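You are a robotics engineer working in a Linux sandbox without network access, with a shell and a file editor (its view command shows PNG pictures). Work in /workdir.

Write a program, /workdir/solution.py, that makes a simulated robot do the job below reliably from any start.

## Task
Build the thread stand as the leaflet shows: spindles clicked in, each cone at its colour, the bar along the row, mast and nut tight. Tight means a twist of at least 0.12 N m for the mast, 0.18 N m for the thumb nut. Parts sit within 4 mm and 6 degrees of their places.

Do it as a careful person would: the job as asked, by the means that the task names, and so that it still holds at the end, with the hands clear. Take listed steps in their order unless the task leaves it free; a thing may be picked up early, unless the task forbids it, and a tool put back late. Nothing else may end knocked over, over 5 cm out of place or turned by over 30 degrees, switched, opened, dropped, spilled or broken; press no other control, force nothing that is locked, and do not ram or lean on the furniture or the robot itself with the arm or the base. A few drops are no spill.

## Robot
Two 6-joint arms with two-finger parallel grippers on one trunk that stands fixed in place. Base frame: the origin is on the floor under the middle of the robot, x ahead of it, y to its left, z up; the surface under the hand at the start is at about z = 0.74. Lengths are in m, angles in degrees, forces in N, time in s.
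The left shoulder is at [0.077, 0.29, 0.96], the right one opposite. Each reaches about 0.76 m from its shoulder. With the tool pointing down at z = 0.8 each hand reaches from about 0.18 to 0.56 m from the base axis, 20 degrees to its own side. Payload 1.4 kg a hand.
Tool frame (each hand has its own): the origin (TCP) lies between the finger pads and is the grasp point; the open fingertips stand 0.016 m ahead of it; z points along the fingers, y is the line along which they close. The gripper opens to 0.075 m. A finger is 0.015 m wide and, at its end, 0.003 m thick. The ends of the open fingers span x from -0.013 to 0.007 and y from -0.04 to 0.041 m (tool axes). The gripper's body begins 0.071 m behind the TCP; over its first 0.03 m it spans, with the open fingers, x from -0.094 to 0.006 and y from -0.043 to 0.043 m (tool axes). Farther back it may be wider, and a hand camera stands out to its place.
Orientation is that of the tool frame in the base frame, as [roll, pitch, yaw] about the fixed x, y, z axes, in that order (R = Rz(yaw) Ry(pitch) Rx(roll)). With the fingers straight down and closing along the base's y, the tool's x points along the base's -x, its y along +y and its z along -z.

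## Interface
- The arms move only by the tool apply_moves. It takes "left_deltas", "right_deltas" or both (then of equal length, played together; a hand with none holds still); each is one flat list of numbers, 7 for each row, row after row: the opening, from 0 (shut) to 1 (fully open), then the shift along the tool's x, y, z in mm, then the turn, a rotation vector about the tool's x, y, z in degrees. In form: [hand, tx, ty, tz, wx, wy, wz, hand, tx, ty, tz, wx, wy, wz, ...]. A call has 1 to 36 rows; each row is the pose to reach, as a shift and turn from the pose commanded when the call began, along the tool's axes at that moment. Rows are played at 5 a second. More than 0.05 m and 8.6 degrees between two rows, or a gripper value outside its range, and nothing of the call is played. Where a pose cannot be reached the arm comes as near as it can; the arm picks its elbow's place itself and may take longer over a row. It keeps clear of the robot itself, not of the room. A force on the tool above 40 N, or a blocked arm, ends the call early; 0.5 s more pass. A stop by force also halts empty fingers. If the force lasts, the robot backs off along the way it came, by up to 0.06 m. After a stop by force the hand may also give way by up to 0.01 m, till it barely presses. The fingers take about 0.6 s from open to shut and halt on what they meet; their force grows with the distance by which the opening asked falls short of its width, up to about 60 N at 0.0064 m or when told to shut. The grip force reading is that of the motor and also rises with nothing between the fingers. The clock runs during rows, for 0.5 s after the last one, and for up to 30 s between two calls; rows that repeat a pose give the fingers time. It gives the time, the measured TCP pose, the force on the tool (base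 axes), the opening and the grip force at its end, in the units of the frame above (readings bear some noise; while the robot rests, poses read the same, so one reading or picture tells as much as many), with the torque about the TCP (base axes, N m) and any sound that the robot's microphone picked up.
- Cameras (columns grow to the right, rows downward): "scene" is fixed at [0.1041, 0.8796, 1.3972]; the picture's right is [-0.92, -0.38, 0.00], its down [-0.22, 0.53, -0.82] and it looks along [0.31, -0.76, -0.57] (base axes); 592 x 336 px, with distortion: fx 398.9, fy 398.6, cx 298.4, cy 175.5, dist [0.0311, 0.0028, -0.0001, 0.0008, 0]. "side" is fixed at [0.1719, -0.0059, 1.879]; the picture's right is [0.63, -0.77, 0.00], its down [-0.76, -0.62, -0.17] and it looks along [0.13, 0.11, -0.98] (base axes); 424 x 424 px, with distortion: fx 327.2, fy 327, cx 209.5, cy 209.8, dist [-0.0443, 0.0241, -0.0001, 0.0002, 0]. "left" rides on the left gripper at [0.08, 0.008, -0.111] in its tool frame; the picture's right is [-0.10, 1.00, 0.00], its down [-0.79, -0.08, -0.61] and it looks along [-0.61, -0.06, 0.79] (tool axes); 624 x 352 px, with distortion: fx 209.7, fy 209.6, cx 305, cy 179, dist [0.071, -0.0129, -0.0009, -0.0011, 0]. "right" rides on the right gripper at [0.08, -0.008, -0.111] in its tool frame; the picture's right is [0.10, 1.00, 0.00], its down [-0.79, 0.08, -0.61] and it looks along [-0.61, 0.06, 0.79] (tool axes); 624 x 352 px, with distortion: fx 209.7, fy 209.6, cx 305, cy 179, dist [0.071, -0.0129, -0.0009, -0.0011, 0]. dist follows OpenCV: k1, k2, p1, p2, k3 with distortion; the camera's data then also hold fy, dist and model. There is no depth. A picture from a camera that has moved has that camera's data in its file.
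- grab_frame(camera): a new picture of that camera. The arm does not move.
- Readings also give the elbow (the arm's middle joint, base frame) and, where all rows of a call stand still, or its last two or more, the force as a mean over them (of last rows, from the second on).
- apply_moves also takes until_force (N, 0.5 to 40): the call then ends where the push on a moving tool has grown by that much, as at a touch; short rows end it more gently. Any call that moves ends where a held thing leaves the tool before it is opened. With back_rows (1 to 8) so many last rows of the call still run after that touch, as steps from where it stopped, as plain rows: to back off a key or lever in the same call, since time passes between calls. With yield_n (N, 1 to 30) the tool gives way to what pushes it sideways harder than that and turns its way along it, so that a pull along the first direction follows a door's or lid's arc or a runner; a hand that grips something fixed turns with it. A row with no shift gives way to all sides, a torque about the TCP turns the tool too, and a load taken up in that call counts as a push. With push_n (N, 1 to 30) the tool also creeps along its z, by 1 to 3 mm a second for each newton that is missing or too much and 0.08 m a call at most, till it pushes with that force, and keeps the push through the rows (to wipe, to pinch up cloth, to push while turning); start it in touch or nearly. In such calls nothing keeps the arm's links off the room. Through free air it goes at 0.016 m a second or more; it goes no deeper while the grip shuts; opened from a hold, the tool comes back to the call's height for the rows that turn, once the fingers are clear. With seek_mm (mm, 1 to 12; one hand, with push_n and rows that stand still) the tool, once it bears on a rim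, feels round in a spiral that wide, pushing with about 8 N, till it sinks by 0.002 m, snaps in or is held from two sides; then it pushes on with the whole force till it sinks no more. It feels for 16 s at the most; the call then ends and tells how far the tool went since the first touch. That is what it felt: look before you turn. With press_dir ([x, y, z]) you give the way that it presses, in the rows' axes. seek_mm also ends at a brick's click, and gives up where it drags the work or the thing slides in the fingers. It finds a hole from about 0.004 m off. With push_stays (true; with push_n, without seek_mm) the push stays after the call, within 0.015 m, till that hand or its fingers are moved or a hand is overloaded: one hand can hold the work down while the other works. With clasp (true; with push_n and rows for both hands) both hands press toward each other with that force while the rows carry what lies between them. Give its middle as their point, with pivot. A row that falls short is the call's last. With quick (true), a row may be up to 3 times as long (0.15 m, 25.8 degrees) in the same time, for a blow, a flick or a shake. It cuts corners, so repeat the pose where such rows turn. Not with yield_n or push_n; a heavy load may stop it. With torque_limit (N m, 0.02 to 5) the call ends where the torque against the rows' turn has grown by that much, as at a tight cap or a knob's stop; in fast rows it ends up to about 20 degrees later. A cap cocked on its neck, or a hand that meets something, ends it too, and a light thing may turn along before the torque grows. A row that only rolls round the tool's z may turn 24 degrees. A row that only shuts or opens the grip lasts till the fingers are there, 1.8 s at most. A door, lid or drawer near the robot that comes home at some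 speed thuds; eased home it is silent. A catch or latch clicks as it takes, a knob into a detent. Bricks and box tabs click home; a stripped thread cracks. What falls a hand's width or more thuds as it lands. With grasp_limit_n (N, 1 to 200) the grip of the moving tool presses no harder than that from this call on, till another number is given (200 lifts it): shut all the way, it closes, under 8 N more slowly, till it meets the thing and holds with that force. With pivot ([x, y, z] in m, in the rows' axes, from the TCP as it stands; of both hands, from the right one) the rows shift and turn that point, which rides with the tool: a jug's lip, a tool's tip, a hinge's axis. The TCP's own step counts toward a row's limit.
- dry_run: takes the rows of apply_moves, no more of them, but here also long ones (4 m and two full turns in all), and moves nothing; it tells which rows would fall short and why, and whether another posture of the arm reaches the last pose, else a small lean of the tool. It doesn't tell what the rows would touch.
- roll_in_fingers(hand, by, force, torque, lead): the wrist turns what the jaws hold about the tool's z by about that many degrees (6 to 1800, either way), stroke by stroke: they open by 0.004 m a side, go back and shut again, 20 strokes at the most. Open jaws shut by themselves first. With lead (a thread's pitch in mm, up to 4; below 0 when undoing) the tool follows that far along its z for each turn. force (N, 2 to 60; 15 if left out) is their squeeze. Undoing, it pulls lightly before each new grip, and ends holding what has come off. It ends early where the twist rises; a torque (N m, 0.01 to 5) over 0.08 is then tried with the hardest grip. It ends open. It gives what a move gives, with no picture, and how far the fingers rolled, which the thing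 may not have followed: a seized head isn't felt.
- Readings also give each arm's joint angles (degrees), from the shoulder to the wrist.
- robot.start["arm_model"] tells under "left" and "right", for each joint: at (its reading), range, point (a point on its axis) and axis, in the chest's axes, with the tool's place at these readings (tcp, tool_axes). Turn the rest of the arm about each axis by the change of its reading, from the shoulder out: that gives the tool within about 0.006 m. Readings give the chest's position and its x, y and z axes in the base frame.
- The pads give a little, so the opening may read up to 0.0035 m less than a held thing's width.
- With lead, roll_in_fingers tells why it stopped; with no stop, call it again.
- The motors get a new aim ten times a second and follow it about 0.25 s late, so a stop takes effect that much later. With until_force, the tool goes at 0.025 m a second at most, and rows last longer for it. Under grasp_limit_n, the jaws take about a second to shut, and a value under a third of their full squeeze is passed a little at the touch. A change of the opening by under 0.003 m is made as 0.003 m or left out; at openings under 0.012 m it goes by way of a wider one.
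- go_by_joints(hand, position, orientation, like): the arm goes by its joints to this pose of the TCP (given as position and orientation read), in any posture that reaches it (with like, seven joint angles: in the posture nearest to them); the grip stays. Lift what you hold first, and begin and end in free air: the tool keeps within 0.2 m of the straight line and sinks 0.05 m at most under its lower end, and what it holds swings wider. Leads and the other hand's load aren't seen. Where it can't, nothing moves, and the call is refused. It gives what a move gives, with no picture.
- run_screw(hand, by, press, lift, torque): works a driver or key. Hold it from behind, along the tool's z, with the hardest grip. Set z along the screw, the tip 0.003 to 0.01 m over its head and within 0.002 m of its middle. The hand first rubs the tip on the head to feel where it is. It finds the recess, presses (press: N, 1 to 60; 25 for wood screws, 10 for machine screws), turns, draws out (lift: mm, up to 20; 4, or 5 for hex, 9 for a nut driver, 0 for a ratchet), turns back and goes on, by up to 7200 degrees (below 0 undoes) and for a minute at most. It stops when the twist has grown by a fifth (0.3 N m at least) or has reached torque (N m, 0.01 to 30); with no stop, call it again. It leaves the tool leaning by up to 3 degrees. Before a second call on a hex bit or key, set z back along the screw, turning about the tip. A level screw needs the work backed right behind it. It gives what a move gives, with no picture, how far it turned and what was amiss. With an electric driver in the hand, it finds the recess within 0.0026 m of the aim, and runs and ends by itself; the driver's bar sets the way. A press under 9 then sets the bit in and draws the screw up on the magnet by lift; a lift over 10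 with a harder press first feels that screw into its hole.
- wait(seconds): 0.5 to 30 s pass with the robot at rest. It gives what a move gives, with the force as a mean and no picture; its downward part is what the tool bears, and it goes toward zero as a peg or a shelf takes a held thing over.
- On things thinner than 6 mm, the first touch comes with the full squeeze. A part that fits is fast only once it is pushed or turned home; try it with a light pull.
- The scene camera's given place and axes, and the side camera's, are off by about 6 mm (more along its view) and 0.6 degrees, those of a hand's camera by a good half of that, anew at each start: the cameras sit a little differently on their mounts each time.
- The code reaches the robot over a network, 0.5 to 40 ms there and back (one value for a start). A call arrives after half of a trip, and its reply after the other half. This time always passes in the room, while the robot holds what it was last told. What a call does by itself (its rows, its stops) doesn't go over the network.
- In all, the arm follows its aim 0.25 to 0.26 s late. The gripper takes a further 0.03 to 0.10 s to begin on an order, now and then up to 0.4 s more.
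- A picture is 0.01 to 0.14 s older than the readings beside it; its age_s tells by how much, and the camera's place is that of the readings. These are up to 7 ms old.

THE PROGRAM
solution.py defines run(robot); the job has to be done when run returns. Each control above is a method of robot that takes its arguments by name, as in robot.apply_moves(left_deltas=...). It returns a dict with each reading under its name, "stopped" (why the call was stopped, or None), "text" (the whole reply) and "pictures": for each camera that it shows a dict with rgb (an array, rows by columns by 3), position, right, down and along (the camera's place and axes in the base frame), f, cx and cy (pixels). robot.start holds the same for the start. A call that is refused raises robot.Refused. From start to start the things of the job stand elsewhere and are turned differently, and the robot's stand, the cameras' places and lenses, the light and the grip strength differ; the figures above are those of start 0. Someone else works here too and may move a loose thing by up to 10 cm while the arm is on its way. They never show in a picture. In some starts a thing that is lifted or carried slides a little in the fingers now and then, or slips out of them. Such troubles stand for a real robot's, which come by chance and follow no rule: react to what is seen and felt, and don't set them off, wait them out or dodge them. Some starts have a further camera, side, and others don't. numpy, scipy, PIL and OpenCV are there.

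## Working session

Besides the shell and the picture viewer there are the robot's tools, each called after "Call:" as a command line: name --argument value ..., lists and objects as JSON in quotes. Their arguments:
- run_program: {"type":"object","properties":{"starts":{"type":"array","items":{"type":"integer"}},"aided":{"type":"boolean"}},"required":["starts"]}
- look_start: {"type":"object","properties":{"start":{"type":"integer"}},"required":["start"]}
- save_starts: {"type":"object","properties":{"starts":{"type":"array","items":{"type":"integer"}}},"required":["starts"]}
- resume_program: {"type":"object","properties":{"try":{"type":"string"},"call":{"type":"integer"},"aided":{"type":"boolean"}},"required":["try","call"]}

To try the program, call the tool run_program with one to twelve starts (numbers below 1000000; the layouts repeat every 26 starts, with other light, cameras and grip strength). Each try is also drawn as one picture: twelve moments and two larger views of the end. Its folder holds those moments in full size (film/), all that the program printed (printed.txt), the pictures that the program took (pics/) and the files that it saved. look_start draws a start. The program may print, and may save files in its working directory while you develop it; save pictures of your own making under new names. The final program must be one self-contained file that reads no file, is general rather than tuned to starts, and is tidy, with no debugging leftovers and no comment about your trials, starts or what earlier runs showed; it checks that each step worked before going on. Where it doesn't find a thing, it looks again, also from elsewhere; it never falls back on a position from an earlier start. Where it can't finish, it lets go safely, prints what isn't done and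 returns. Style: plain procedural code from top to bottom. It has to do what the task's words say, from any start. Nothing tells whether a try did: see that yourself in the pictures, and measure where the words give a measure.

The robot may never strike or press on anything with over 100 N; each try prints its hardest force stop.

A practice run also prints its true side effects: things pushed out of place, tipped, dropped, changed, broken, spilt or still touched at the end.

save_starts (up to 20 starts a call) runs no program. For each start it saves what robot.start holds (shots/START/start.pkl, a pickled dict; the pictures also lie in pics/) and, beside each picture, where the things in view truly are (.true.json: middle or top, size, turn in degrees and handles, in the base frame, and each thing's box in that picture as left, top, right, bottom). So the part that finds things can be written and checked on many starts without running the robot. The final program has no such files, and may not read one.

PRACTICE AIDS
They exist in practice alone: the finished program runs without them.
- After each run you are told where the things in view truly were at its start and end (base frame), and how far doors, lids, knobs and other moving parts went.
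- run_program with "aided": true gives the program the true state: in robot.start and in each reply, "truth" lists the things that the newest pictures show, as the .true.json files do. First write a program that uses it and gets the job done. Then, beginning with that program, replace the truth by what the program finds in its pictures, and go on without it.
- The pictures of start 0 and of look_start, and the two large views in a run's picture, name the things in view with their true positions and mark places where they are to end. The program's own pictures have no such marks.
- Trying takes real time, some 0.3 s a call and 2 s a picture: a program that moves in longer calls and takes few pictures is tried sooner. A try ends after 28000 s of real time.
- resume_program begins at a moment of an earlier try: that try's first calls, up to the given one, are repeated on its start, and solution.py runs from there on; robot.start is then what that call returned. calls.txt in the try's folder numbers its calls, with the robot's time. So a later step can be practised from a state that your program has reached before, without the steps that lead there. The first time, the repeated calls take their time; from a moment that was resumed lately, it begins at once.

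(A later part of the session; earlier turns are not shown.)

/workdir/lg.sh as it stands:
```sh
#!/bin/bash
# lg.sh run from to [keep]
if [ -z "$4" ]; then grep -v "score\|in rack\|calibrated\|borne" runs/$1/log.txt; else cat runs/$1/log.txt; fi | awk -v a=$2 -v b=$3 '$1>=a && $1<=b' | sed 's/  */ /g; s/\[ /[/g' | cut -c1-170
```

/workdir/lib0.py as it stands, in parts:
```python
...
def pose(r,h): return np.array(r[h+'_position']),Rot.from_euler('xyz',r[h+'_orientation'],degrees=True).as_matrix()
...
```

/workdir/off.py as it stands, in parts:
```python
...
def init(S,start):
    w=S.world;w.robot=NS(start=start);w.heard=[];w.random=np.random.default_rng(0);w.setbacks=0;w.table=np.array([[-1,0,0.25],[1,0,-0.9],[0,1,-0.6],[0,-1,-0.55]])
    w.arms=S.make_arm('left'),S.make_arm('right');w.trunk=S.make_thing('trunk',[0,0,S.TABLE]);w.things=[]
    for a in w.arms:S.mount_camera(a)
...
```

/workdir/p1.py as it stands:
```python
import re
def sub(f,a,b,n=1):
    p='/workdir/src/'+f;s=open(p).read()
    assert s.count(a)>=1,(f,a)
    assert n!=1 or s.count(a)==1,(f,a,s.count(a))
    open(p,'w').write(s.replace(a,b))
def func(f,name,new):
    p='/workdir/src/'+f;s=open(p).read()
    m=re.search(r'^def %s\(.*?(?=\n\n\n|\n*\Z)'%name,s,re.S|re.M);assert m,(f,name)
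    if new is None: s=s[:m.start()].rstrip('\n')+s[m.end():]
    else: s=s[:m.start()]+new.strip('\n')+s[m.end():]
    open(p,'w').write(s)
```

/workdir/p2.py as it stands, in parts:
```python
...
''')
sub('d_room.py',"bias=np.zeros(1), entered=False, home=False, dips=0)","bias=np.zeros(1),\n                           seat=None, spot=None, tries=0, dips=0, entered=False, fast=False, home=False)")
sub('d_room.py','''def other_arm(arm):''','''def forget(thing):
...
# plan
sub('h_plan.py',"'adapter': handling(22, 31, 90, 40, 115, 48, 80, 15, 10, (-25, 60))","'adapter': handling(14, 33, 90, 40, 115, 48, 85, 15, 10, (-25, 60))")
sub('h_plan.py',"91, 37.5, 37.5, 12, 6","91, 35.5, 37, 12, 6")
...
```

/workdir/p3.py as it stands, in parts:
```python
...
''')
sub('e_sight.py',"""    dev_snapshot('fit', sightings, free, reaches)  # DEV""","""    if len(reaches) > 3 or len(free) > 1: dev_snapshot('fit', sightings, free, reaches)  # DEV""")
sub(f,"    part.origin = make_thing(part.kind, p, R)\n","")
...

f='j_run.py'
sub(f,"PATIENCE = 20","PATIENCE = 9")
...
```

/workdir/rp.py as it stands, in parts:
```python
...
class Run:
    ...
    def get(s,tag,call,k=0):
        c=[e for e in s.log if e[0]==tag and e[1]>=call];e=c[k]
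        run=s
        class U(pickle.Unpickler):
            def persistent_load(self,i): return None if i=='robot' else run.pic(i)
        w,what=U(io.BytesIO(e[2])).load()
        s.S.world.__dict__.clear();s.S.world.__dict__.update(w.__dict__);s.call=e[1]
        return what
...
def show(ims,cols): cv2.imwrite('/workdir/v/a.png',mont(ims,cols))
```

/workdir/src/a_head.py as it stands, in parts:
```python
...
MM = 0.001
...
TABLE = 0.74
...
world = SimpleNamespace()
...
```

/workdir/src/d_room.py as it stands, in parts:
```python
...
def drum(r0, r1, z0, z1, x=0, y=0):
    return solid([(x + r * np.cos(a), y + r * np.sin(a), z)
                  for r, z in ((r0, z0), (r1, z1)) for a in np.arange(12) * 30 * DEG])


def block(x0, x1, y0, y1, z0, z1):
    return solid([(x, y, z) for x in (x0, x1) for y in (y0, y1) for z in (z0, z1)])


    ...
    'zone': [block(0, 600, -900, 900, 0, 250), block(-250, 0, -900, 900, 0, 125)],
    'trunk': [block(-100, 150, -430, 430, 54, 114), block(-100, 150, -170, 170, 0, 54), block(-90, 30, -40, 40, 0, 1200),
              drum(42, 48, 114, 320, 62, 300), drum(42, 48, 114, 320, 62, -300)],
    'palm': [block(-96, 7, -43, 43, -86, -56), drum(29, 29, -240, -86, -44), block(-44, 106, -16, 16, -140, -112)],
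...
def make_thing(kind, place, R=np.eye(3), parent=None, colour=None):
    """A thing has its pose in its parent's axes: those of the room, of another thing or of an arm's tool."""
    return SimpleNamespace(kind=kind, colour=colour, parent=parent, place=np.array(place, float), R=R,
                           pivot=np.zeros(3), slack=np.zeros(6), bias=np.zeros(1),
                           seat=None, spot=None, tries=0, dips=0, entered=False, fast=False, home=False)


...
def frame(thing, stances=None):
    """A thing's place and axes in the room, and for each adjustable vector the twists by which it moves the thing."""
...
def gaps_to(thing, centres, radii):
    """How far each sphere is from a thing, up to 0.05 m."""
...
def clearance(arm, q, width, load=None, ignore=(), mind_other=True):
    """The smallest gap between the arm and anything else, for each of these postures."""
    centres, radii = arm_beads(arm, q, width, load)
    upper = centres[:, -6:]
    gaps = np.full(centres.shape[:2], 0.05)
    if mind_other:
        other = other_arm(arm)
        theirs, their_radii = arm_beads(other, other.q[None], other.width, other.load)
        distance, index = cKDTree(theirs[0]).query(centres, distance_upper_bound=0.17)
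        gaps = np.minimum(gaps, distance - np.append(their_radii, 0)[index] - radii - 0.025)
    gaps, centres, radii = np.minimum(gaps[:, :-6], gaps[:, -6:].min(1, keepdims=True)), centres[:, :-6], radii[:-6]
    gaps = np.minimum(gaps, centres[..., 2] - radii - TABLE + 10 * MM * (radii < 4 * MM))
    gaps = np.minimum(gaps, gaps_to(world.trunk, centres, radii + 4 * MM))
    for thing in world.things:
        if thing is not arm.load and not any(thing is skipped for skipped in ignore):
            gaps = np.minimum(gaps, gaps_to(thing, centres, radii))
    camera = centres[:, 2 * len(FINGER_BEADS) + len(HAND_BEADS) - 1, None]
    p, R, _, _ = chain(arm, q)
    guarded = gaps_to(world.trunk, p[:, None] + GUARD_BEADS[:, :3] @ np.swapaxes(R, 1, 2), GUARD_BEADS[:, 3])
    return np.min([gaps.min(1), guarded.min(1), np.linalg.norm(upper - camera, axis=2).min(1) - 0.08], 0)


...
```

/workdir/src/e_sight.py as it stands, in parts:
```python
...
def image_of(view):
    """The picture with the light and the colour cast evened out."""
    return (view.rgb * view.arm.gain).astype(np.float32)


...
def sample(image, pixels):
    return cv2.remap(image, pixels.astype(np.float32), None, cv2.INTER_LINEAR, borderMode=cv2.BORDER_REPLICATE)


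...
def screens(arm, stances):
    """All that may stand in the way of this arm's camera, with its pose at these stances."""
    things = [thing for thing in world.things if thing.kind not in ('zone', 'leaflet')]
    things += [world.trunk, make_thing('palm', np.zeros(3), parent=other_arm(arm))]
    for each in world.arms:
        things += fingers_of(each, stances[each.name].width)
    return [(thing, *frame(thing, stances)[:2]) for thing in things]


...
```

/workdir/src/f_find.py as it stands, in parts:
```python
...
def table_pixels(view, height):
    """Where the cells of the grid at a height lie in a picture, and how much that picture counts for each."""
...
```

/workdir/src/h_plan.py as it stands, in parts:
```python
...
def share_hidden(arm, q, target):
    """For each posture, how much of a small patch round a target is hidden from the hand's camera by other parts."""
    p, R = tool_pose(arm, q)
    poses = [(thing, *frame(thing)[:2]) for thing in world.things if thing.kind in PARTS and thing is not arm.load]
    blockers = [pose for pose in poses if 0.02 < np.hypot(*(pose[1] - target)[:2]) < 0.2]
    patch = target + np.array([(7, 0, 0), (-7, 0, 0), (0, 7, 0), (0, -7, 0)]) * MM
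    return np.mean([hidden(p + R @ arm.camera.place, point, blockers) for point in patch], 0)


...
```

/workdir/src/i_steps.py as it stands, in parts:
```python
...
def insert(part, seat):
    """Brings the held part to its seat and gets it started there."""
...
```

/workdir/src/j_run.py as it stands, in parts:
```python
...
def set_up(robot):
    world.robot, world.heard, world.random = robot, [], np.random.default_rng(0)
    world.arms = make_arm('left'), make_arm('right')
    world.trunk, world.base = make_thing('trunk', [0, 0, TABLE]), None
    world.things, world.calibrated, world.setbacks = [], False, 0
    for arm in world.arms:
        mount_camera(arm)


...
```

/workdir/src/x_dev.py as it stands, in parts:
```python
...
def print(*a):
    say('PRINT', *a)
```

View /workdir/v/a.png

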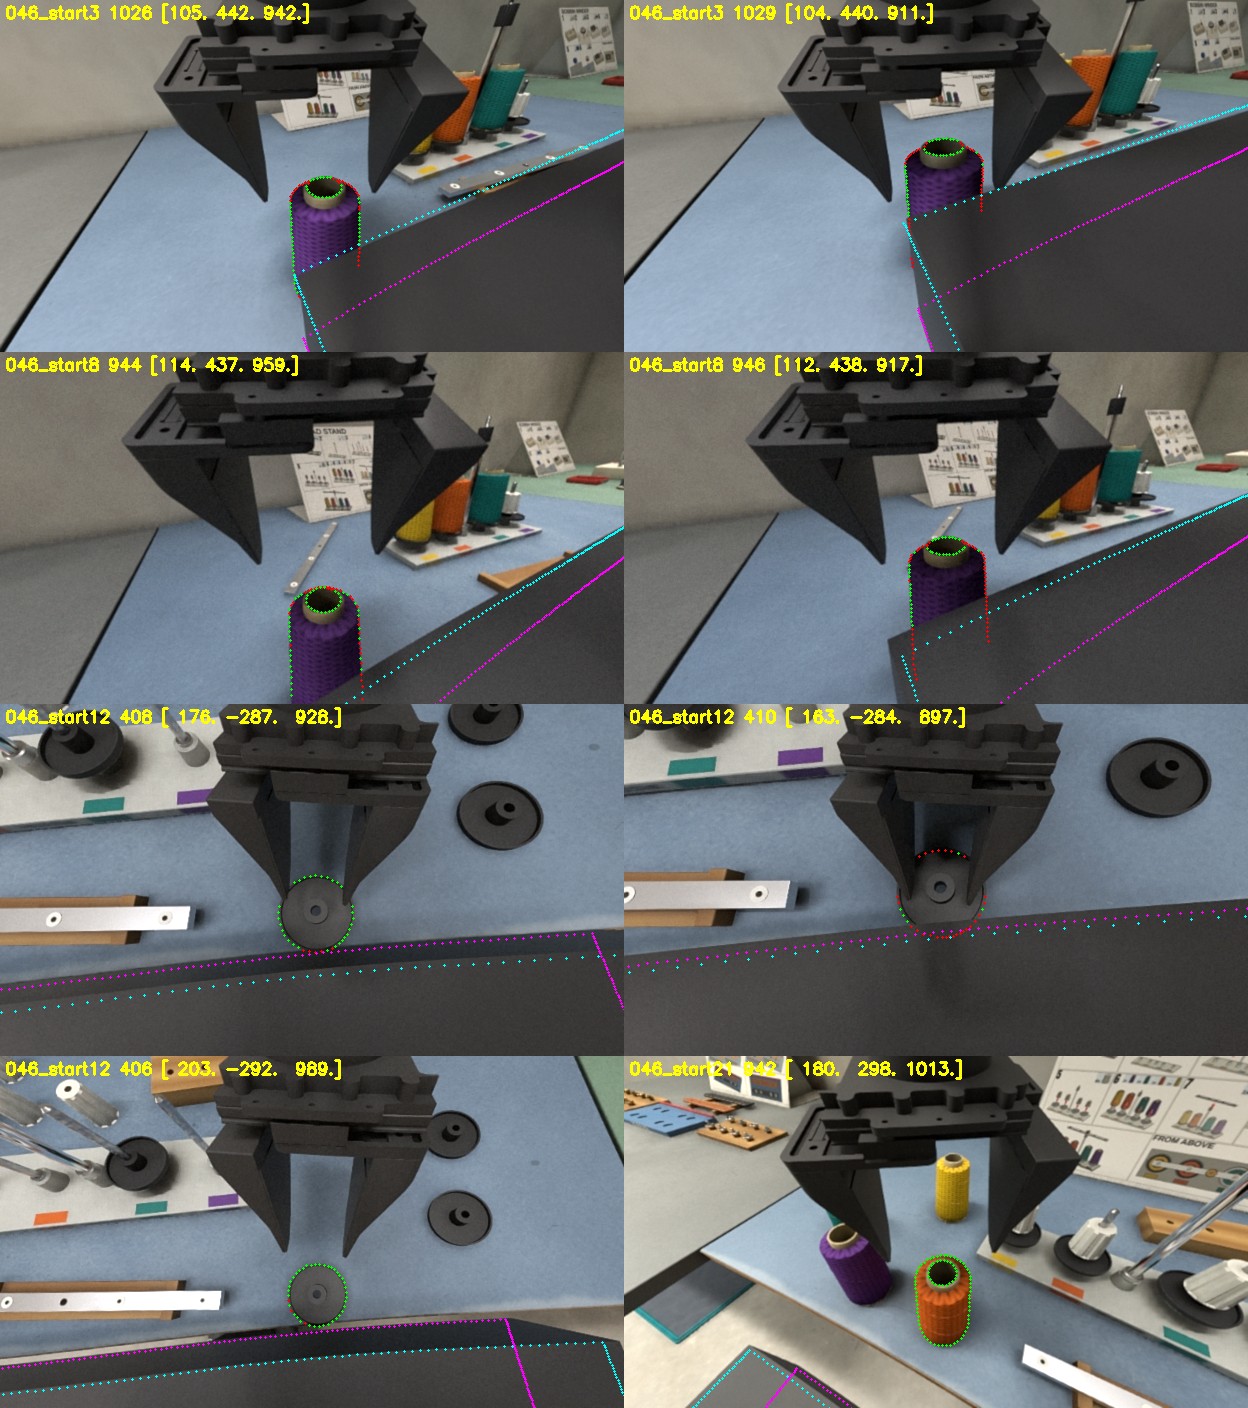

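```bash
cd /workdir; ./lg.sh 046_start2 730 836 1 | grep -v "score\|in rack" | cut -c1-150 | head -90; ./lg.sh 046_start8 796 830 | head -20
```

```text
 730 1547.8 borne base 0.85/0.46 dish 0.69/0.50 spindle 0.70/0.70 adapter 0.55/0.46
 730 1547.8 way [-1.23 0.64 -7.01] miss 0.65 askew [-0.52 -0.66] hold [3.14 -0.32 0.05] [-0.18 16.74 0.02]
 731 1550.4 dip [-0.18 -0.05 -0.15] [-0.7 0.1 0.1]
 732 1553.8 stuck [3.02 -2.96 -2.73] [-2.4 2.5 4.7]
 733 1555.1 dip [2.84 -1.6 -3.49] [0.3 -0.6 6.5]
 734 1558.0 stuck [3.27 -5.32 -3.26] [-4.3 3. 4.8]
 735 1559.3 dip [3.09 -3.19 -3.88] [-1.2 1.2 6.3]
 738 1562.3 borne base 0.70/0.43 dish 0.76/0.47 spindle 0.75/0.63 adapter 0.52/0.27
 738 1562.3 DIPPED adapter [-1.6 0. ] [-4.13 7.5 7.24] [-3.2 1.7 3.1]
 741 1564.5 borne base 0.77/0.51 dish 0.63/0.50 spindle 0.69/0.67 adapter 0.44/0.29
 741 1564.5 way [-4.34 7.74 -8.38] miss 7.72 askew [6.61 2.07] hold [1.61 0.15 -1.03] [-0.05 12.71 0.03]
 744 1567.0 borne base 0.85/0.53 dish 0.66/0.56 spindle 0.73/0.68 adapter 0.48/0.20
 744 1567.0 way [-1.57 -0.24 -11.22] miss 1.40 askew [7.34 3.14] hold [-0.04 0.07 1.13] [-0.04 4.48 -0. ]
 747 1569.5 borne base 0.83/0.53 dish 0.72/0.50 spindle 0.68/0.67 adapter 0.50/0.11
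 747 1569.5 way [-4.39 4.84 -7.53] miss 5.05 askew [2.67 1.14] hold [2.47 0.06 0.16] [-0.11 1.72 0.01]
 750 1571.5 borne base 0.89/0.53 dish 0.74/0.50 spindle 0.59/0.64 adapter 0.48/0.23
 750 1571.5 way [-0.6 -2.32 -8.68] miss 3.28 askew [0.7 0.31] hold [0.8 0.13 0.36] [-0.07 0.95 0. ]
 754 1578.0 steered 4 [0.16 0.2 ] gap 5.8 [0. -0.4 -0.01 0.16 0.02 -0.07]
 756 1578.0 borne base 0.89/0.53 dish 0.74/0.50 spindle 0.60/0.63 adapter 0.41/0.24
 756 1578.0 way [-1.1 0.81 -5.76] miss 0.52 askew [1.08 -0.11] hold [0.66 0.06 0.47] [-0.06 1.44 0. ]
 757 1580.6 dip [1.94 -1.92 3.87] [0.7 -0.9 0.4]
 758 1584.6 stuck [12.56 -6.86 -3.03] [-0.3 -0.2 1.7]
 759 1585.9 dip [12.94 -5.52 -3.63] [1.6 -1.4 3.3]
 760 1588.8 stuck [19.5 -8.44 -5.73] [-0.7 0. 1.6]
 761 1590.2 dip [19.16 -7.49 -6.41] [0.4 -2. 2.7]
 764 1592.7 borne base 0.84/0.53 dish 0.79/0.50 spindle 0.62/0.68 adapter 0.52/0.32
 764 1592.7 DIPPED adapter [-0.3 0. ] [-24.8 10.03 8.96] [0. 0.1 -0.7]
 767 1595.0 borne base 0.88/0.53 dish 0.69/0.50 spindle 0.67/0.73 adapter 0.49/0.40
 767 1595.0 way [-23.76 9.67 -8.3 ] miss 23.70 askew [3.36 5.09] hold [1.35 0.05 0.29] [-0.13 1.43 0.01]
 770 1597.8 borne base 0.87/0.53 dish 0.77/0.50 spindle 0.56/0.69 adapter 0.43/0.09
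 770 1597.8 way [-3.18 1. -6.89] miss 1.60 askew [0.76 0.38] hold [1.95 0.13 -0.26] [-0.09 0.49 0.01]
 775 1605.9 steered 5 [0.03 0.23] gap 6.4 [0. -0.39 -0.01 0.16 -0.05 0.11]
 777 1605.9 borne base 0.89/0.50 dish 0.76/0.50 spindle 0.65/0.67 adapter 0.45/0.27
 777 1605.9 way [-0.68 -2.38 -7.52] miss 3.14 askew [-0.13 -0.28] hold [0.41 0.07 0.27] [-0.15 1.15 0. ]
 780 1610.9 steered 3 [0.1 0.1] gap 4.5 [0. -0.48 -0.07 0.1 0.02 0.11]
 782 1610.9 borne base 0.85/0.53 dish 0.75/0.50 spindle 0.68/0.69 adapter 0.42/0.10
 782 1610.9 way [-2.48 4.97 -3.33] miss 5.00 askew [1.36 -0.23] hold [3.02 0.14 -0.28] [-0.06 0.38 0.02]
 785 1613.0 borne base 0.89/0.50 dish 0.83/0.50 spindle 0.63/0.73 adapter 0.46/0.20
 785 1613.0 way [0.52 -3.73 -10.67] miss 5.41 askew [-0.56 -0.46] hold [0.55 0.14 0.33] [-0.13 1.09 0. ]
 788 1615.0 borne base 0.84/0.53 dish 0.73/0.50 spindle 0.60/0.68 adapter 0.52/0.18
 788 1615.0 way [-5.93 5.71 -8.69] miss 6.42 askew [0.68 0.9 ] hold [3.43 0.14 -0.43] [0.02 0.3 0.02]
 791 1617.1 borne base 0.89/0.50 dish 0.78/0.50 spindle 0.64/0.64 adapter 0.46/0.23
 791 1617.1 way [-0.14 -3.68 -9.54] miss 4.84 askew [-0.89 -0.65] hold [0.58 0. 0.15] [-0.12 1.25 0.01]
 803 1636.0 steered 11 [0.85 0.21] gap 5.3 [0. -0.53 -0.24 0.12 0.18 0.1 ]
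 803 1636.0 PRINT setback: the adapter cannot be lined up
 805 1640.3 ASSEMBLE adapter -0.056 yaw -66 cost 0.3
 811 1661.9 watcher [-209.13 -120.74 64.7 ] merit 5.8 155
 813 1661.9 borne base 0.80/0.39 dish 0.68/0.62 spindle 0.62/0.67 adapter 0.41/0.24
 813 1661.9 POSE JUMPS 4 [0. 0. -0. -0. 0.02 0. ] [0. 0. -0. -0. 0.15 0. ] [0.13 -4.59 0.15 -0.27 -1.55 -0.8 1.46 -1.31]
 813 1661.9 borne base 0.86/0.40 dish 0.73/0.62 spindle 0.59/0.69 adapter 0.43/0.31
 813 1661.9 way [-0.37 -0.92 -40.61] miss 6.59 askew [-7.84 -3.29] hold [-0.31 0.02 -0.15] [-0.11 9.77 0.03]
 816 1666.4 borne base 0.87/0.42 dish 0.76/0.62 spindle 0.69/0.66 adapter 0.40/0.20
 816 1666.4 way [-0.09 3.87 -10.59] miss 4.09 askew [5.33 2.38] hold [0.74 0.08 0.26] [-0.16 3.82 0.01]
 819 1668.7 borne base 0.88/0.40 dish 0.70/0.62 spindle 0.72/0.65 adapter 0.38/0.21
 819 1668.7 POSE JUMPS 4 [-0. 0. 0. -0. 0.05 0. ] [-0. 0. -0. -0. 0.21 0. ] [-0.59 -5.61 -2.95 0.87 -2.57 -2.46 1.94 0.61]
 819 1668.7 borne base 0.88/0.40 dish 0.70/0.62 spindle 0.77/0.68 adapter 0.59/0.21
 819 1668.7 way [0.72 -5.77 -8.8 ] miss 6.97 askew [-11.38 -5.06] hold [-1.85 -0.08 -0.69] [-0.12 16.43 0.06]
 822 1672.1 borne base 0.85/0.42 dish 0.69/0.62 spindle 0.60/0.68 adapter 0.42/0.25
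 822 1672.1 way [-1.94 0.73 -11.36] miss 0.84 askew [5.45 2.48] hold [-1.63 0.13 0.55] [-0.17 10.51 0.03]
 833 1688.7 !! stopped in row 3 (left hand): the held thing left the tool; the commanded pose is now the measured one
 834 1689.4 PRINT setback: stopped in row 3 (left hand): the held thing left the tool; the commanded pose is now the measured one
 796 1714.3 held 0.0186 [0.96 0.07 1.21] [0.01 0.19 -0.41]
 796 1714.3 SET DOWN bar [480. 250. 740.]
 796 1714.3 PRINT setback: the left arm finds no free way
 825 1818.8 SET DOWN bar [480. 250. 740.]
```

```bash
cd /workdir; ./lg.sh 046_start2 690 732 1 | grep -v "score\|in rack" | cut -c1-150 | head -60; grep -A25 "^def " u15.py | head -5; cat u15.py | head -30
```

```text
 690 1499.0 dip [0.07 0.54 -0.54] [-1.6 0.1 -1.2]
 691 1502.3 stuck [3.4 -1.85 -3.08] [-2.4 1.1 4.3]
 692 1503.7 dip [2.92 -0.77 -3.7 ] [-1.7 -0.5 5.4]
 693 1506.6 stuck [3.99 -3.18 -3.85] [-2.6 2. 4.4]
 694 1508.0 dip [3.38 -2.03 -4.2 ] [-1.1 -0.2 5. ]
 697 1510.9 borne base 0.86/0.50 dish 0.82/0.50 spindle 0.67/0.64 adapter 0.37/0.19
 697 1510.9 POSE JUMPS 4 [0. 0. 0. -0. 0.01 0. ] [0. -0. 0. -0. 0.32 0. ] [0.61 -4.36 -0.54 -1.55 -1.48 -1.45 11.85 10.62]
 697 1510.9 borne base 0.88/0.50 dish 0.82/0.50 spindle 0.72/0.63 adapter 0.67/0.71
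 697 1510.9 DIPPED adapter [-0.3 0. ] [-1.48 0.57 3.68] [-1.6 1.7 3.9]
 700 1513.7 borne base 0.88/0.50 dish 0.74/0.50 spindle 0.67/0.70 adapter 0.62/0.62
 700 1513.7 way [-1.15 1.86 -7.23] miss 1.46 askew [-16.78 -8.47] hold [2.67 0.05 -0.48] [-0.34 20.07 0.18]
 703 1517.2 borne base 0.85/0.43 dish 0.62/0.50 spindle 0.58/0.70 adapter 0.52/0.46
 703 1517.2 way [-2.94 2.3 -9.93] miss 1.95 askew [3.53 1.91] hold [3.37 -0.28 0.18] [-0.3 15.96 0.07]
 706 1519.2 borne base 0.85/0.45 dish 0.64/0.50 spindle 0.78/0.70 adapter 0.68/0.44
 706 1519.2 way [-2.74 -0.53 -8.65] miss 1.09 askew [-1.37 -0.16] hold [3.06 -0.32 0.04] [0.01 17.22 -0.06]
 710 1525.7 steered 4 [0.19 0.13] gap 7.3 [0. -0. -0.05 0.13 -0.21 -0.09]
 712 1525.7 borne base 0.85/0.48 dish 0.67/0.50 spindle 0.68/0.70 adapter 0.55/0.58
 712 1525.7 way [-0.99 1.43 -7.45] miss 1.42 askew [-1.52 -1.15] hold [3.51 -0.3 -0.25] [-0.2 18.17 0.04]
 717 1533.6 steered 5 [0.1 0.07] gap 6.0 [0. -0. 0.02 0.13 -0.24 -0.14]
 719 1533.6 borne base 0.82/0.47 dish 0.72/0.50 spindle 0.73/0.69 adapter 0.66/0.39
 719 1533.6 way [-2.2 -0.65 -5.87] miss 1.16 askew [-1.2 -0.58] hold [3.09 -0.31 -0.04] [-0.05 16.98 -0.03]
 728 1547.8 steered 9 [0.17 0.03] gap 7.1 [0. -0.3 0.05 0.13 -0.11 -0.14]
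 730 1547.8 borne base 0.85/0.46 dish 0.69/0.50 spindle 0.70/0.70 adapter 0.55/0.46
 730 1547.8 way [-1.23 0.64 -7.01] miss 0.65 askew [-0.52 -0.66] hold [3.14 -0.32 0.05] [-0.18 16.74 0.02]
 731 1550.4 dip [-0.18 -0.05 -0.15] [-0.7 0.1 0.1]
 732 1553.8 stuck [3.02 -2.96 -2.73] [-2.4 2.5 4.7]
def vec(l,k=0): return np.array(re.findall(r'\[([^\]]*)\]',l)[k].split(),float)
PROOF=dict(mast=3.8,spindle=4.5,dish=10,adapter=10,cone=6,bar=7,nut=1.5)
for kind in PROOF:
    n=collections.Counter();rows=[]
    for f in sorted(glob.glob('runs/%s_*/log.txt'%sys.argv[1])):
import sys,glob,re,numpy as np,collections
def vec(l,k=0): return np.array(re.findall(r'\[([^\]]*)\]',l)[k].split(),float)
PROOF=dict(mast=3.8,spindle=4.5,dish=10,adapter=10,cone=6,bar=7,nut=1.5)
for kind in PROOF:
    n=collections.Counter();rows=[]
    for f in sorted(glob.glob('runs/%s_*/log.txt'%sys.argv[1])):
        cur=[];first=True
        for l in open(f):
            if 'ASSEMBLE' in l: first=True
            if ' dip [' in l or ' stuck [' in l: cur.append(l)
            if 'DIPPED' in l:
                if 'DIPPED '+kind in l:
                    w=vec(l,1);ok=w[2]>PROOF[kind] and np.hypot(*w[:2])<(8 if kind=='cone' else 3.5)
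                    st=sum('stuck' in c for c in cur)
                    n[('first' if first else 'later',st,bool(ok))]+=1
                    if kind in sys.argv[2:] and (st or not ok): rows.append((f.split('/')[1],l.split()[0],' '.join('%.1f'%vec(c)[2] for c in cur),vec(l,0),w))
                cur=[];first=False
    print(kind,sorted(n.items()))
    for r in rows:print('   ',*r)
```

```bash
cd /workdir; ./lg.sh 046_start13 835 900 1 | grep -v "score\|in rack" | cut -c1-190 | head -50; python3 u15.py 046 adapter nut
```

```text
 835 1844.3 borne cone 0.91
 835 1844.3 at 30 [-0.23 0.07 4.76]
 840 1852.3 borne cone 0.93
 840 1852.3 at 0 [1.08 -0.02 1.15] [-0.86 -0.13 -2.46]
 843 1858.4 borne cone 0.81
 843 1858.4 borne cone 0.81
 843 1858.4 held 0.0526 [-0.31 0.12 0.32] [-0.07 -0.37 -0. ]
 843 1858.4 ASSEMBLE cone -0.14 yaw -49 cost 0.1
 845 1870.4 watcher [-218.56 -218.56 82.82] merit 4.5 91
 847 1870.4 borne base 0.89/0.73 dish 0.52/0.50 adapter 0.53/0.46 spindle 0.00/0.67 cone 0.74/0.67
 847 1870.4 borne base 0.89/0.71 dish 0.52/0.50 adapter 0.53/0.46 spindle 0.00/0.67 cone 0.74/0.67
 847 1870.4 way [6.84 -1.21 -45.21] miss 16.60 askew [-0.49 -0.62] hold [-0.56 0.1 0.25] [-0.06 -0.65 -0.02]
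 850 1875.3 borne base 0.90/0.71 dish 0.63/0.52 adapter 0.53/0.49 spindle 0.00/0.25 cone 0.76/0.68
 850 1875.3 way [-0.54 1.44 -8.85] miss 1.92 askew [-0.09 -0.41] hold [-0.82 0.12 0.34] [-0.07 -0.72 -0.02]
 852 1878.8 steered 2 [0.58 0.35] gap 5.5 [-0.08 0.09 0.17 -0.22 -0.23 -0.19]
 854 1878.8 borne base 0.90/0.73 dish 0.65/0.53 adapter 0.67/0.45 spindle 0.00/0.04 cone 0.78/0.71
 854 1878.8 way [-2.98 0.3 -5.42] miss 1.51 askew [-0.65 -0.39] hold [-0.66 0.09 0.28] [-0.06 -0.6 -0.01]
 855 1881.6 dip [0.39 0.63 -3.27] [0.4 -0.1 -1.3]
 858 1884.2 borne base 0.92/0.71 dish 0.73/0.52 adapter 0.67/0.47 spindle 0.00/0.00 cone 0.81/0.69
 858 1884.2 DIPPED cone [-0.3 0. ] [0.2 -1.19 11.94] [0.1 -0.1 -0.9]
 861 1895.8 lowered to 56.4 [-0.27 0.46 -1.09] [-0.1 -0.3 -1.7]
 862 1899.1 !! stops so far: 1, the hardest at 40 N | stopped in row 12 (left hand): the force on the tool passed its limit at 40 N (the readings are from after the stop)
 863 1899.9 PRINT setback: stopped in row 12 (left hand): the force on the tool passed its limit at 40 N (the readings are from after the stop); the commanded pose is now
 864 1901.7 lowered to 34.0 [-0.18 -0.81 -1.08] [0.4 -0.1 -0.5]
 867 1908.2 borne base 0.89 dish 0.00 adapter 0.00 spindle 0.00 cone 0.90
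 867 1908.2 SEATED cone [-0.23 0.22 -0.5 ] [-0.12 -0.9 0.03] borne 0.90 []
 867 1908.2 plan cone [315.19 335.08 740. ] 0.14 cost 1.3
 867 1908.2 TAKE cone purple left pitch 40 lean 0 draw 0 yaw -42
 869 1913.9 borne cone 0.81
 869 1913.9 at hover [4.98 -1.64 5.06]
 871 1916.9 borne cone 0.78
 871 1916.9 at 30 [-0.9 2.21 -0.1 ]
 874 1921.8 borne cone 0.79
 874 1921.8 at 0 [0.28 -0.56 -0.78] [0.09 -0.65 -1.36]
 877 1927.8 borne cone 0.66
 877 1927.8 borne cone 0.66
 877 1927.8 held 0.0533 [-0. 0.03 -0.05] [0.07 -0.19 0.01]
 877 1927.8 ASSEMBLE cone 0.14 yaw -65 cost 0.4
 880 1946.1 watcher [-120.74 -209.13 64.7 ] merit 5.0 63
 882 1946.1 borne base 0.00/0.83 dish 0.25/0.48 adapter 0.36/0.79 spindle 0.00/0.70 cone 0.65/0.65
 882 1946.1 borne base 0.00/0.83 dish 0.25/0.47 adapter 0.36/0.79 spindle 0.00/0.70 cone 0.64/0.65
 882 1946.1 way [10.73 -6.2 -37.1 ] miss 18.12 askew [-2.36 -1.58] hold [0.3 0.02 0.01] [0.24 0.18 -0.01]
 885 1950.5 borne base 0.40/0.83 dish 0.17/0.41 adapter 0.21/0.66 spindle 0.00/0.00 cone 0.68/0.64
 885 1950.5 way [3.23 -4.25 0.77] miss 5.16 askew [-1.3 -1.13] hold [0.37 0.12 0.02] [0.15 0.05 0.02]
 888 1952.9 borne base 0.00/0.83 dish 0.42/0.44 adapter 0.42/0.67 spindle 0.00/0.00 cone 0.65/0.69
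 888 1952.9 way [-0.55 -3.02 -1.11] miss 3.25 askew [-0.84 -0.55] hold [0.29 0.08 0.02] [0.15 -0.07 -0.01]
 894 1962.6 steered 6 [0.57 0.63] gap 2.6 [-0.08 0.64 0.08 -0.22 -0.23 -0.19]
 896 1962.6 borne base 0.00/0.87 dish 0.33/0.39 adapter 0.54/0.62 spindle 0.00/0.00 cone 0.64/0.68
 896 1962.6 way [1.25 0.72 -2.27] miss 1.59 askew [-0.19 -0.95] hold [0.39 0.07 -0.01] [0.2 0.09 -0.01]
 897 1965.3 dip [-1.86 0.6 -3.24] [2.5 -1.9 -0.2]
mast [(('first', 0, False), 1), (('first', 0, True), 8), (('first', 1, True), 2), (('first', 2, True), 1), (('later', 1, True), 1), (('later', 2, False), 1)]
spindle [(('first', 0, True), 34), (('first', 1, True), 9), (('first', 2, True), 4)]
dish [(('first', 0, True), 35), (('first', 1, True), 3), (('first', 2, False), 1), (('first', 2, True), 2), (('later', 0, True), 1)]
adapter [(('first', 0, True), 25), (('first', 1, True), 11), (('first', 2, False), 2), (('first', 2, True), 2), (('later', 2, False), 2), (('later', 2, True), 1)]
    046_start13 698 -0.1 -13.4 -16.3 [-0.3  0. ] [ 0.13  0.11 14.58]
    046_start13 753 -0.6 -3.7 -9.1 [-0.3  0. ] [ 0.3  -0.72 14.31]
    046_start14 718 -1.6 -4.5 -7.7 [-0.3  0. ] [ 0.45 -0.76 13.54]
    046_start14 763 -2.7 -12.8 -15.6 [-0.3  0. ] [ 0.64 -0.1  14.62]
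    046_start14 805 -1.5 -13.5 -17.2 [-0.3  0. ] [ 0.5  -0.67 13.86]
    046_start14 899 -2.2 -4.4 -6.1 [-0.3  0. ] [ 0.45  0.35 15.16]
    046_start15 810 -0.7 -13.1 -14.3 [-0.3  0. ] [ 0.55  0.39 14.87]
    046_start15 863 -2.6 -4.2 -6.3 [-0.3  0. ] [ 0.46 -0.64 13.57]
    046_start2 646 -3.1 -13.0 -15.0 -13.4 -15.2 [-0.3  0. ] [ 0.29  0.26 13.75]
    046_start2 697 -0.5 -3.1 -3.7 -3.9 -4.2 [-0.3  0. ] [-1.48  0.57  3.68]
    046_start2 738 -0.1 -2.7 -3.5 -3.3 -3.9 [-1.6  0. ] [-4.13  7.5   7.24]
    046_start2 764 3.9 -3.0 -3.6 -5.7 -6.4 [-0.3  0. ] [-24.8   10.03   8.96]
    046_start21 788 0.1 -4.0 -5.3 -4.1 -5.3 [-0.3  0. ] [-2.3  -2.21  3.57]
    046_start21 823 -1.4 -9.0 -11.6 -10.6 -12.6 [-1.6  0. ] [-0.97 -0.65 10.86]
    046_start23 768 -1.8 -4.6 -7.0 -13.2 -15.2 [-0.3  0. ] [-0.44 -0.35 12.79]
    046_start3 809 -1.1 -12.5 -14.7 [-0.3  0. ] [-0.13  0.06 15.59]
    046_start8 635 -2.5 -4.0 -4.8 [-0.3  0. ] [-0.12  0.93 14.51]
    046_start8 733 -3.3 -4.4 -9.8 [-0.3  0. ] [-0.11  0.13 13.41]
cone [(('first', 0, True), 33)]
bar [(('first', 0, True), 6)]
nut [(('first', 2, False), 4), (('first', 2, True), 3), (('later', 2, False), 8), (('later', 2, True), 2)]
    046_start1 981 -1.1 -3.5 -5.2 -3.5 -5.1 [-0.3  0. ] [-0.51 -0.22  1.27]
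    046_start11 1042 0.5 -1.9 -2.6 -1.8 -2.7 [-0.3  0. ] [-0.12  0.31  1.99]
    046_start13 1032 1.7 1.8 1.0 1.4 0.7 [-0.3  0. ] [-0.77 -0.18 -0.63]
    046_start13 1080 1.6 1.5 0.4 1.7 0.6 [-1.6  0. ] [ 0.47  2.39 -2.43]
    046_start13 1137 0.4 -0.6 -1.6 -2.5 -3.9 [-0.3  0. ] [-0.46 -0.69  1.92]
    046_start14 1148 -2.1 -2.1 -3.5 -1.9 -3.6 [-0.3  0. ] [-0.42 -0.56  1.65]
    046_start15 1258 3.5 3.5 2.5 3.4 2.1 [-0.3  0. ] [ 0.43 -4.74 -2.06]
    046_start15 1282 1.2 0.1 -1.5 -0.8 -3.6 [-1.6  0. ] [-0.07  2.79  0.21]
    046_start15 1362 4.1 4.0 3.2 4.4 3.1 [1. 0.] [ 0.   -2.35 -3.48]
    046_start15 1404 3.1 2.9 -1.3 -0.2 -1.6 [-0.9  1.3] [-0.05  2.92  0.14]
    046_start15 1422 2.1 1.5 -0.2 0.9 -0.4 [-0.9 -1.3] [ 0.26 -0.47  1.31]
    046_start15 1452 2.0 -0.5 -1.8 -0.5 -2.2 [-2.9  0. ] [-0.08  3.55 -0.07]
    046_start15 1483 2.2 1.4 -0.8 -1.2 -3.0 [0.5 1.3] [0.14 0.92 1.  ]
    046_start15 1501 1.0 1.1 -2.8 -1.5 -2.7 [ 0.5 -1.3] [ 0.27 -0.56  1.15]
    046_start15 1515 2.1 0.7 -2.8 -1.7 -3.5 [2.3 0. ] [ 0.31 -0.5   1.26]
    046_start15 1560 3.4 3.1 -1.4 0.0 -1.5 [-0.3  0. ] [ 0.34 -0.81  1.69]
    046_start23 1048 0.8 -2.4 -4.0 -2.6 -4.1 [-1.6  0. ] [-0.55  0.14  2.72]
```

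```bash
cd /workdir; for f in runs/04*/log.txt runs/03[5-9]*/log.txt; do awk -v f=$f '/TAKE|TIGHTEN|ASSEMBLE|SET DOWN/{last=$0} /!!.*left the tool/{print f, "|", last, "|", $0}' $f | sed 's/runs.//; s/.log.txt//; s/  */ /g; s/: the held.*//'; done; for f in runs/046_start{1,15,19,21}/log.txt; do echo $f; grep -E "POSE JUMPS|held" $f | sed 's/  */ /g' | awk '{print}' | cut -c1-110 | grep -E "JUMPS"; done
```

```text
043_start1 | 627 1377.3 ASSEMBLE adapter -0.14 yaw -20 cost 0.1 | 628 1379.1 !! heard: thud | stopped in row 6 (left hand)
043_start16 | 1263 2389.8 TIGHTEN nut left pitch 35 from 8 to -102 | 1403 2723.4 !! stopped in row 14 (left hand)
046_start1 | 734 1619.1 TAKE cone orange left pitch 40 lean 0 draw 0 yaw -58 | 742 1648.2 !! stopped in row 12 (left hand)
046_start1 | 952 2137.4 ASSEMBLE nut 0.0 yaw 81 cost 1.0 | 1034 2286.5 !! heard: thud | stopped in row 27 (right hand)
046_start13 | 1146 2355.0 TIGHTEN nut right pitch 35 from 98 to -12 | 1276 2670.6 !! stops so far: 1, the hardest at 40 N | stopped in row 20 (right hand)
046_start13 | 1146 2355.0 TIGHTEN nut right pitch 35 from 98 to -12 | 1284 2685.8 !! stops so far: 1, the hardest at 40 N | stopped in row 15 (right hand)
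046_start13 | 1146 2355.0 TIGHTEN nut right pitch 35 from 98 to -12 | 1291 2698.5 !! stops so far: 1, the hardest at 40 N | stopped in row 15 (right hand)
046_start13 | 1146 2355.0 TIGHTEN nut right pitch 35 from 98 to -12 | 1321 2764.1 !! stops so far: 1, the hardest at 40 N | stopped in row 16 (right hand)
046_start13 | 1146 2355.0 TIGHTEN nut right pitch 35 from 98 to -12 | 1330 2780.4 !! stops so far: 1, the hardest at 40 N | stopped in row 16 (right hand)
046_start13 | 1146 2355.0 TIGHTEN nut right pitch 35 from 98 to -12 | 1337 2793.6 !! stops so far: 1, the hardest at 40 N | stopped in row 16 (right hand)
046_start13 | 1146 2355.0 TIGHTEN nut right pitch 35 from 98 to -12 | 1344 2807.0 !! stops so far: 1, the hardest at 40 N | stopped in row 17 (right hand)
046_start13 | 1146 2355.0 TIGHTEN nut right pitch 35 from 98 to -12 | 1357 2835.2 !! stops so far: 1, the hardest at 40 N | stopped in row 16 (right hand)
046_start13 | 1146 2355.0 TIGHTEN nut right pitch 35 from 98 to -12 | 1364 2848.6 !! stops so far: 1, the hardest at 40 N | stopped in row 17 (right hand)
046_start13 | 1415 2974.4 TIGHTEN nut right pitch 35 from 98 to -12 | 1427 2999.2 !! stops so far: 1, the hardest at 40 N | stopped in row 17 (right hand)
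046_start13 | 1415 2974.4 TIGHTEN nut right pitch 35 from 98 to -12 | 1440 3027.4 !! stops so far: 1, the hardest at 40 N | stopped in row 17 (right hand)
046_start13 | 1415 2974.4 TIGHTEN nut right pitch 35 from 98 to -12 | 1447 3041.5 !! stops so far: 1, the hardest at 40 N | stopped in row 20 (right hand)
046_start13 | 1415 2974.4 TIGHTEN nut right pitch 35 from 98 to -12 | 1454 3055.8 !! stops so far: 1, the hardest at 40 N | stopped in row 17 (right hand)
046_start13 | 1415 2974.4 TIGHTEN nut right pitch 35 from 98 to -12 | 1461 3071.6 !! stops so far: 1, the hardest at 40 N | stopped in row 23 (right hand)
046_start14 | 1157 2462.5 TIGHTEN nut right pitch 40 from 90 to -20 | 1290 2782.8 !! stops so far: 1 | stopped in row 17 (right hand)
046_start15 | 469 981.9 TAKE dish None left pitch 40 lean 0 draw 0 yaw -75 | 483 1025.1 !! heard: thud | stopped in row 18 (left hand)
046_start15 | 943 1999.9 TAKE cone orange left pitch 40 lean 0 draw 0 yaw -24 | 955 2035.2 !! stopped in row 11 (left hand)
046_start15 | 1135 2451.1 ASSEMBLE bar 0.0 yaw 90 cost 2.1 | 1136 2453.7 !! stopped in row 6 (right hand)
046_start19 | 355 807.5 ASSEMBLE spindle -0.14 yaw 17 cost 0.2 | 356 812.8 !! heard: thud | stopped in row 20 (left hand)
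046_start2 | 805 1640.3 ASSEMBLE adapter -0.056 yaw -66 cost 0.3 | 833 1688.7 !! stopped in row 3 (left hand)
046_start21 | 949 1889.1 ASSEMBLE cone -0.056 yaw 35 cost 0.8 | 950 1892.7 !! heard: thud | stopped in row 10 (left hand)
runs/046_start1/log.txt
 308 733.4 POSE JUMPS 2 [ 0. -0. 0. -0. -0.03 -0. ] [ 0. -0. -0.01 -0. -0.02 -0. ] [ 2.65 1.54 1.84 -0.2 3.39 
runs/046_start15/log.txt
 362 799.9 POSE JUMPS 2 [ 0. 0. 0. 0. 0.02 -0. ] [-0. 0. -0. 0. -0.02 0. ] [8.57 7.58 9.04 2.8 3.55 1.5 3.15 3
runs/046_start19/log.txt
runs/046_start21/log.txt
```

```bash
cd /workdir; cat > e_1.py <<'E'
from p1 import *
# beam
sub('d_room.py',"""    'trunk': [block(-100, 150, -430, 430, 54, 114), block(-100, 150, -170, 170, 0, 54), block(-90, 30, -40, 40, 0, 1200),
              drum(42, 48, 114, 320, 62, 300), drum(42, 48, 114, 320, 62, -300)],""",
"""    'trunk': [block(-100, 162, -430, 430, 54, 114), block(-100, 162, -170, 170, 0, 54), block(-90, 42, -40, 40, 0, 1200),
              drum(42, 48, 114, 320, 74, 300), drum(42, 48, 114, 320, 74, -300)],""")
E
grep -n "62, 300" -B3 -A3 src/d_room.py | head -20; cat > u23.py <<'E'
from rp import *
R=Run(sys.argv[1]);S=R.S
views,=R.get('stock',int(sys.argv[2]));print(R.call,len(views))
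def thin(image):
    u=(image*120).clip(0,255).astype('u1')
    return np.clip(np.linalg.norm(cv2.GaussianBlur(u.astype('f4'),(0,0),.6)-cv2.medianBlur(u,21),axis=2)/120/0.2-0.2,0,1).astype('f4')
ims=[]
for h in (5,18):
    s=0;w=1
    for v in views:
        px,wt=S.table_pixels(v,h);s=s+wt*S.sample(thin(S.image_of(v)),px);w=w+wt
    m=(s/w*255).astype('u1')[::-1,::-1];ims.append(cv2.cvtColor(cv2.resize(m,None,fx=2.7,fy=2.7),cv2.COLOR_GRAY2BGR))
show(ims,1)
E
export OMP_NUM_THREADS=1 OPENBLAS_NUM_THREADS=1; python3 u23.py 046_start19 380
```

```text
45-    'leaflet': [solid([(x, y, z) for x in (-220, 220) for y, z in ((0, 0), (110, 280), (300, 280), (300, 0))])],
46-    'zone': [block(0, 600, -900, 900, 0, 250), block(-250, 0, -900, 900, 0, 125)],
47-    'trunk': [block(-100, 150, -430, 430, 54, 114), block(-100, 150, -170, 170, 0, 54), block(-90, 30, -40, 40, 0, 1200),
48:              drum(42, 48, 114, 320, 62, 300), drum(42, 48, 114, 320, 62, -300)],
49-    'palm': [block(-96, 7, -43, 43, -86, -56), drum(29, 29, -240, -86, -44), block(-44, 106, -16, 16, -140, -112)],
50-    **{name: [finger(side, [(16, -6, 3), (-20, -41, 15)]), finger(side, [(-20, -41, 15), (-58, -96, 29)])]
51-       for name, side in (('finger+', 1), ('finger-', -1))}}
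395 15
```

View /workdir/v/a.png

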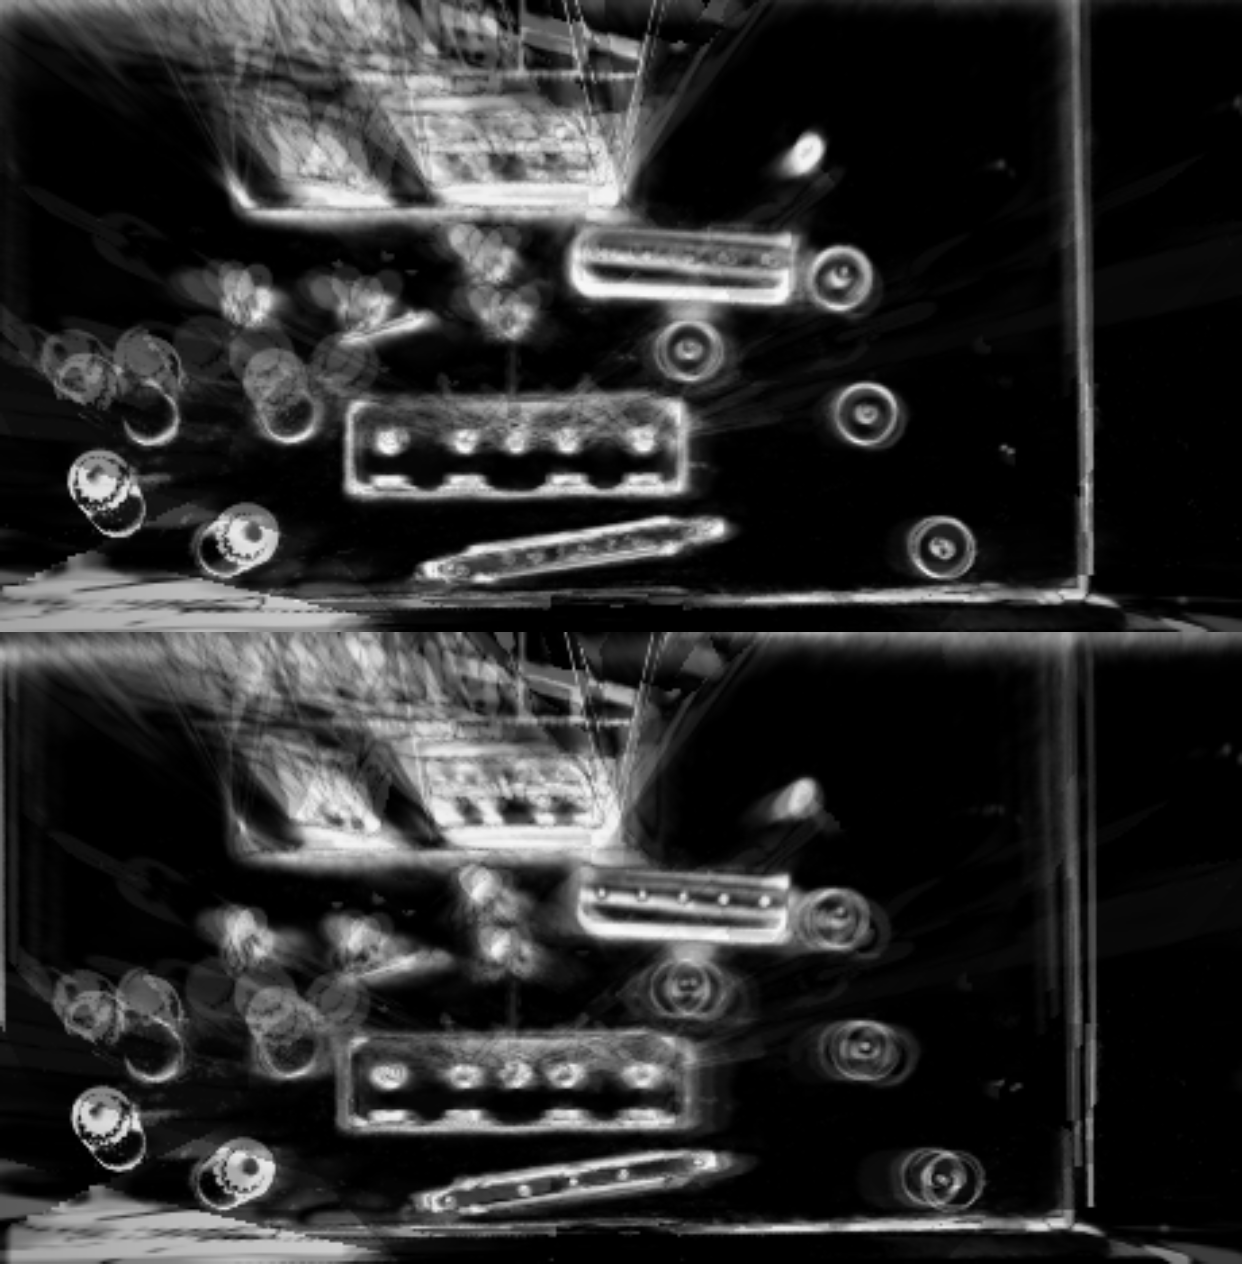

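```bash
cd /workdir; cp -r src old/src_pre047; cat > e_1.py <<'E'
from p1 import *
# beam
sub('d_room.py',"""    'trunk': [block(-100, 150, -430, 430, 54, 114), block(-100, 150, -170, 170, 0, 54), block(-90, 30, -40, 40, 0, 1200),
              drum(42, 48, 114, 320, 62, 300), drum(42, 48, 114, 320, 62, -300)],""",
"""    'trunk': [block(-100, 162, -430, 430, 54, 114), block(-100, 150, -170, 170, 0, 54), block(-90, 30, -40, 40, 0, 1200),
              drum(42, 48, 114, 320, 62, 300), drum(42, 48, 114, 320, 62, -300)],
    'guard': [block(-100, 150, -430, 430, 54, 114), block(-100, 150, -170, 170, 0, 54), block(-90, 30, -40, 40, 0, 1200),
              drum(42, 48, 114, 320, 62, 300), drum(42, 48, 114, 320, 62, -300)],""")
E
python3 - <<'E'
import sys;sys.path.insert(0,'/workdir')
from p1 import *
sub('d_room.py',"""    'trunk': [block(-100, 150, -430, 430, 54, 114), block(-100, 150, -170, 170, 0, 54), block(-90, 30, -40, 40, 0, 1200),
              drum(42, 48, 114, 320, 62, 300), drum(42, 48, 114, 320, 62, -300)],""",
"""    'trunk': [block(-100, 150, -430, 430, 54, 114), block(-100, 150, -170, 170, 0, 54), block(-90, 30, -40, 40, 0, 1200),
              drum(42, 48, 114, 320, 62, 300), drum(42, 48, 114, 320, 62, -300)],
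    'ledge': [block(-100, 162, -430, 430, 54, 114)],""")
sub('d_room.py',"""    gaps = np.minimum(gaps, gaps_to(world.trunk, centres, radii + 4 * MM))
""","""    gaps = np.min([gaps, gaps_to(world.trunk, centres, radii + 4 * MM), gaps_to(world.ledge, centres, radii)], 0)
""")
sub('e_sight.py',"things += [world.trunk, make_thing","things += [world.ledge, make_thing")
sub('j_run.py',"""    world.trunk, world.base = make_thing('trunk', [0, 0, TABLE]), None
""","""    world.trunk, world.ledge, world.base = make_thing('trunk', [0, 0, TABLE]), make_thing('ledge', [0, 0, TABLE]), None
""")
sub('h_plan.py',"""    blockers = [pose for pose in poses if 0.02 < np.hypot(*(pose[1] - target)[:2]) < 0.2]
""","""    blockers = [pose for pose in poses if 0.02 < np.hypot(*(pose[1] - target)[:2]) < 0.2] + [(world.ledge, *frame(world.ledge)[:2])]
""")
sub('h_plan.py',"is hidden from the hand's camera by other parts.","is hidden from the hand's camera.")
E
sed -i "s/w.trunk=S.make_thing('trunk',\[0,0,S.TABLE\]);/w.trunk=S.make_thing('trunk',[0,0,S.TABLE]);w.ledge=S.make_thing('ledge',[0,0,S.TABLE]);/" off.py
sed -i "s/s.S.world.__dict__.update(w.__dict__);/s.S.world.__dict__.update(w.__dict__);s.S.world.ledge=s.S.make_thing('ledge',[0,0,.74]);/" rp.py
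export OMP_NUM_THREADS=1 OPENBLAS_NUM_THREADS=1; (python3 t5.py "[3,8,12,15,16,19,21,23]" > t5a.txt 2>&1 &) ; sleep 1; echo started
```

```text
started
```

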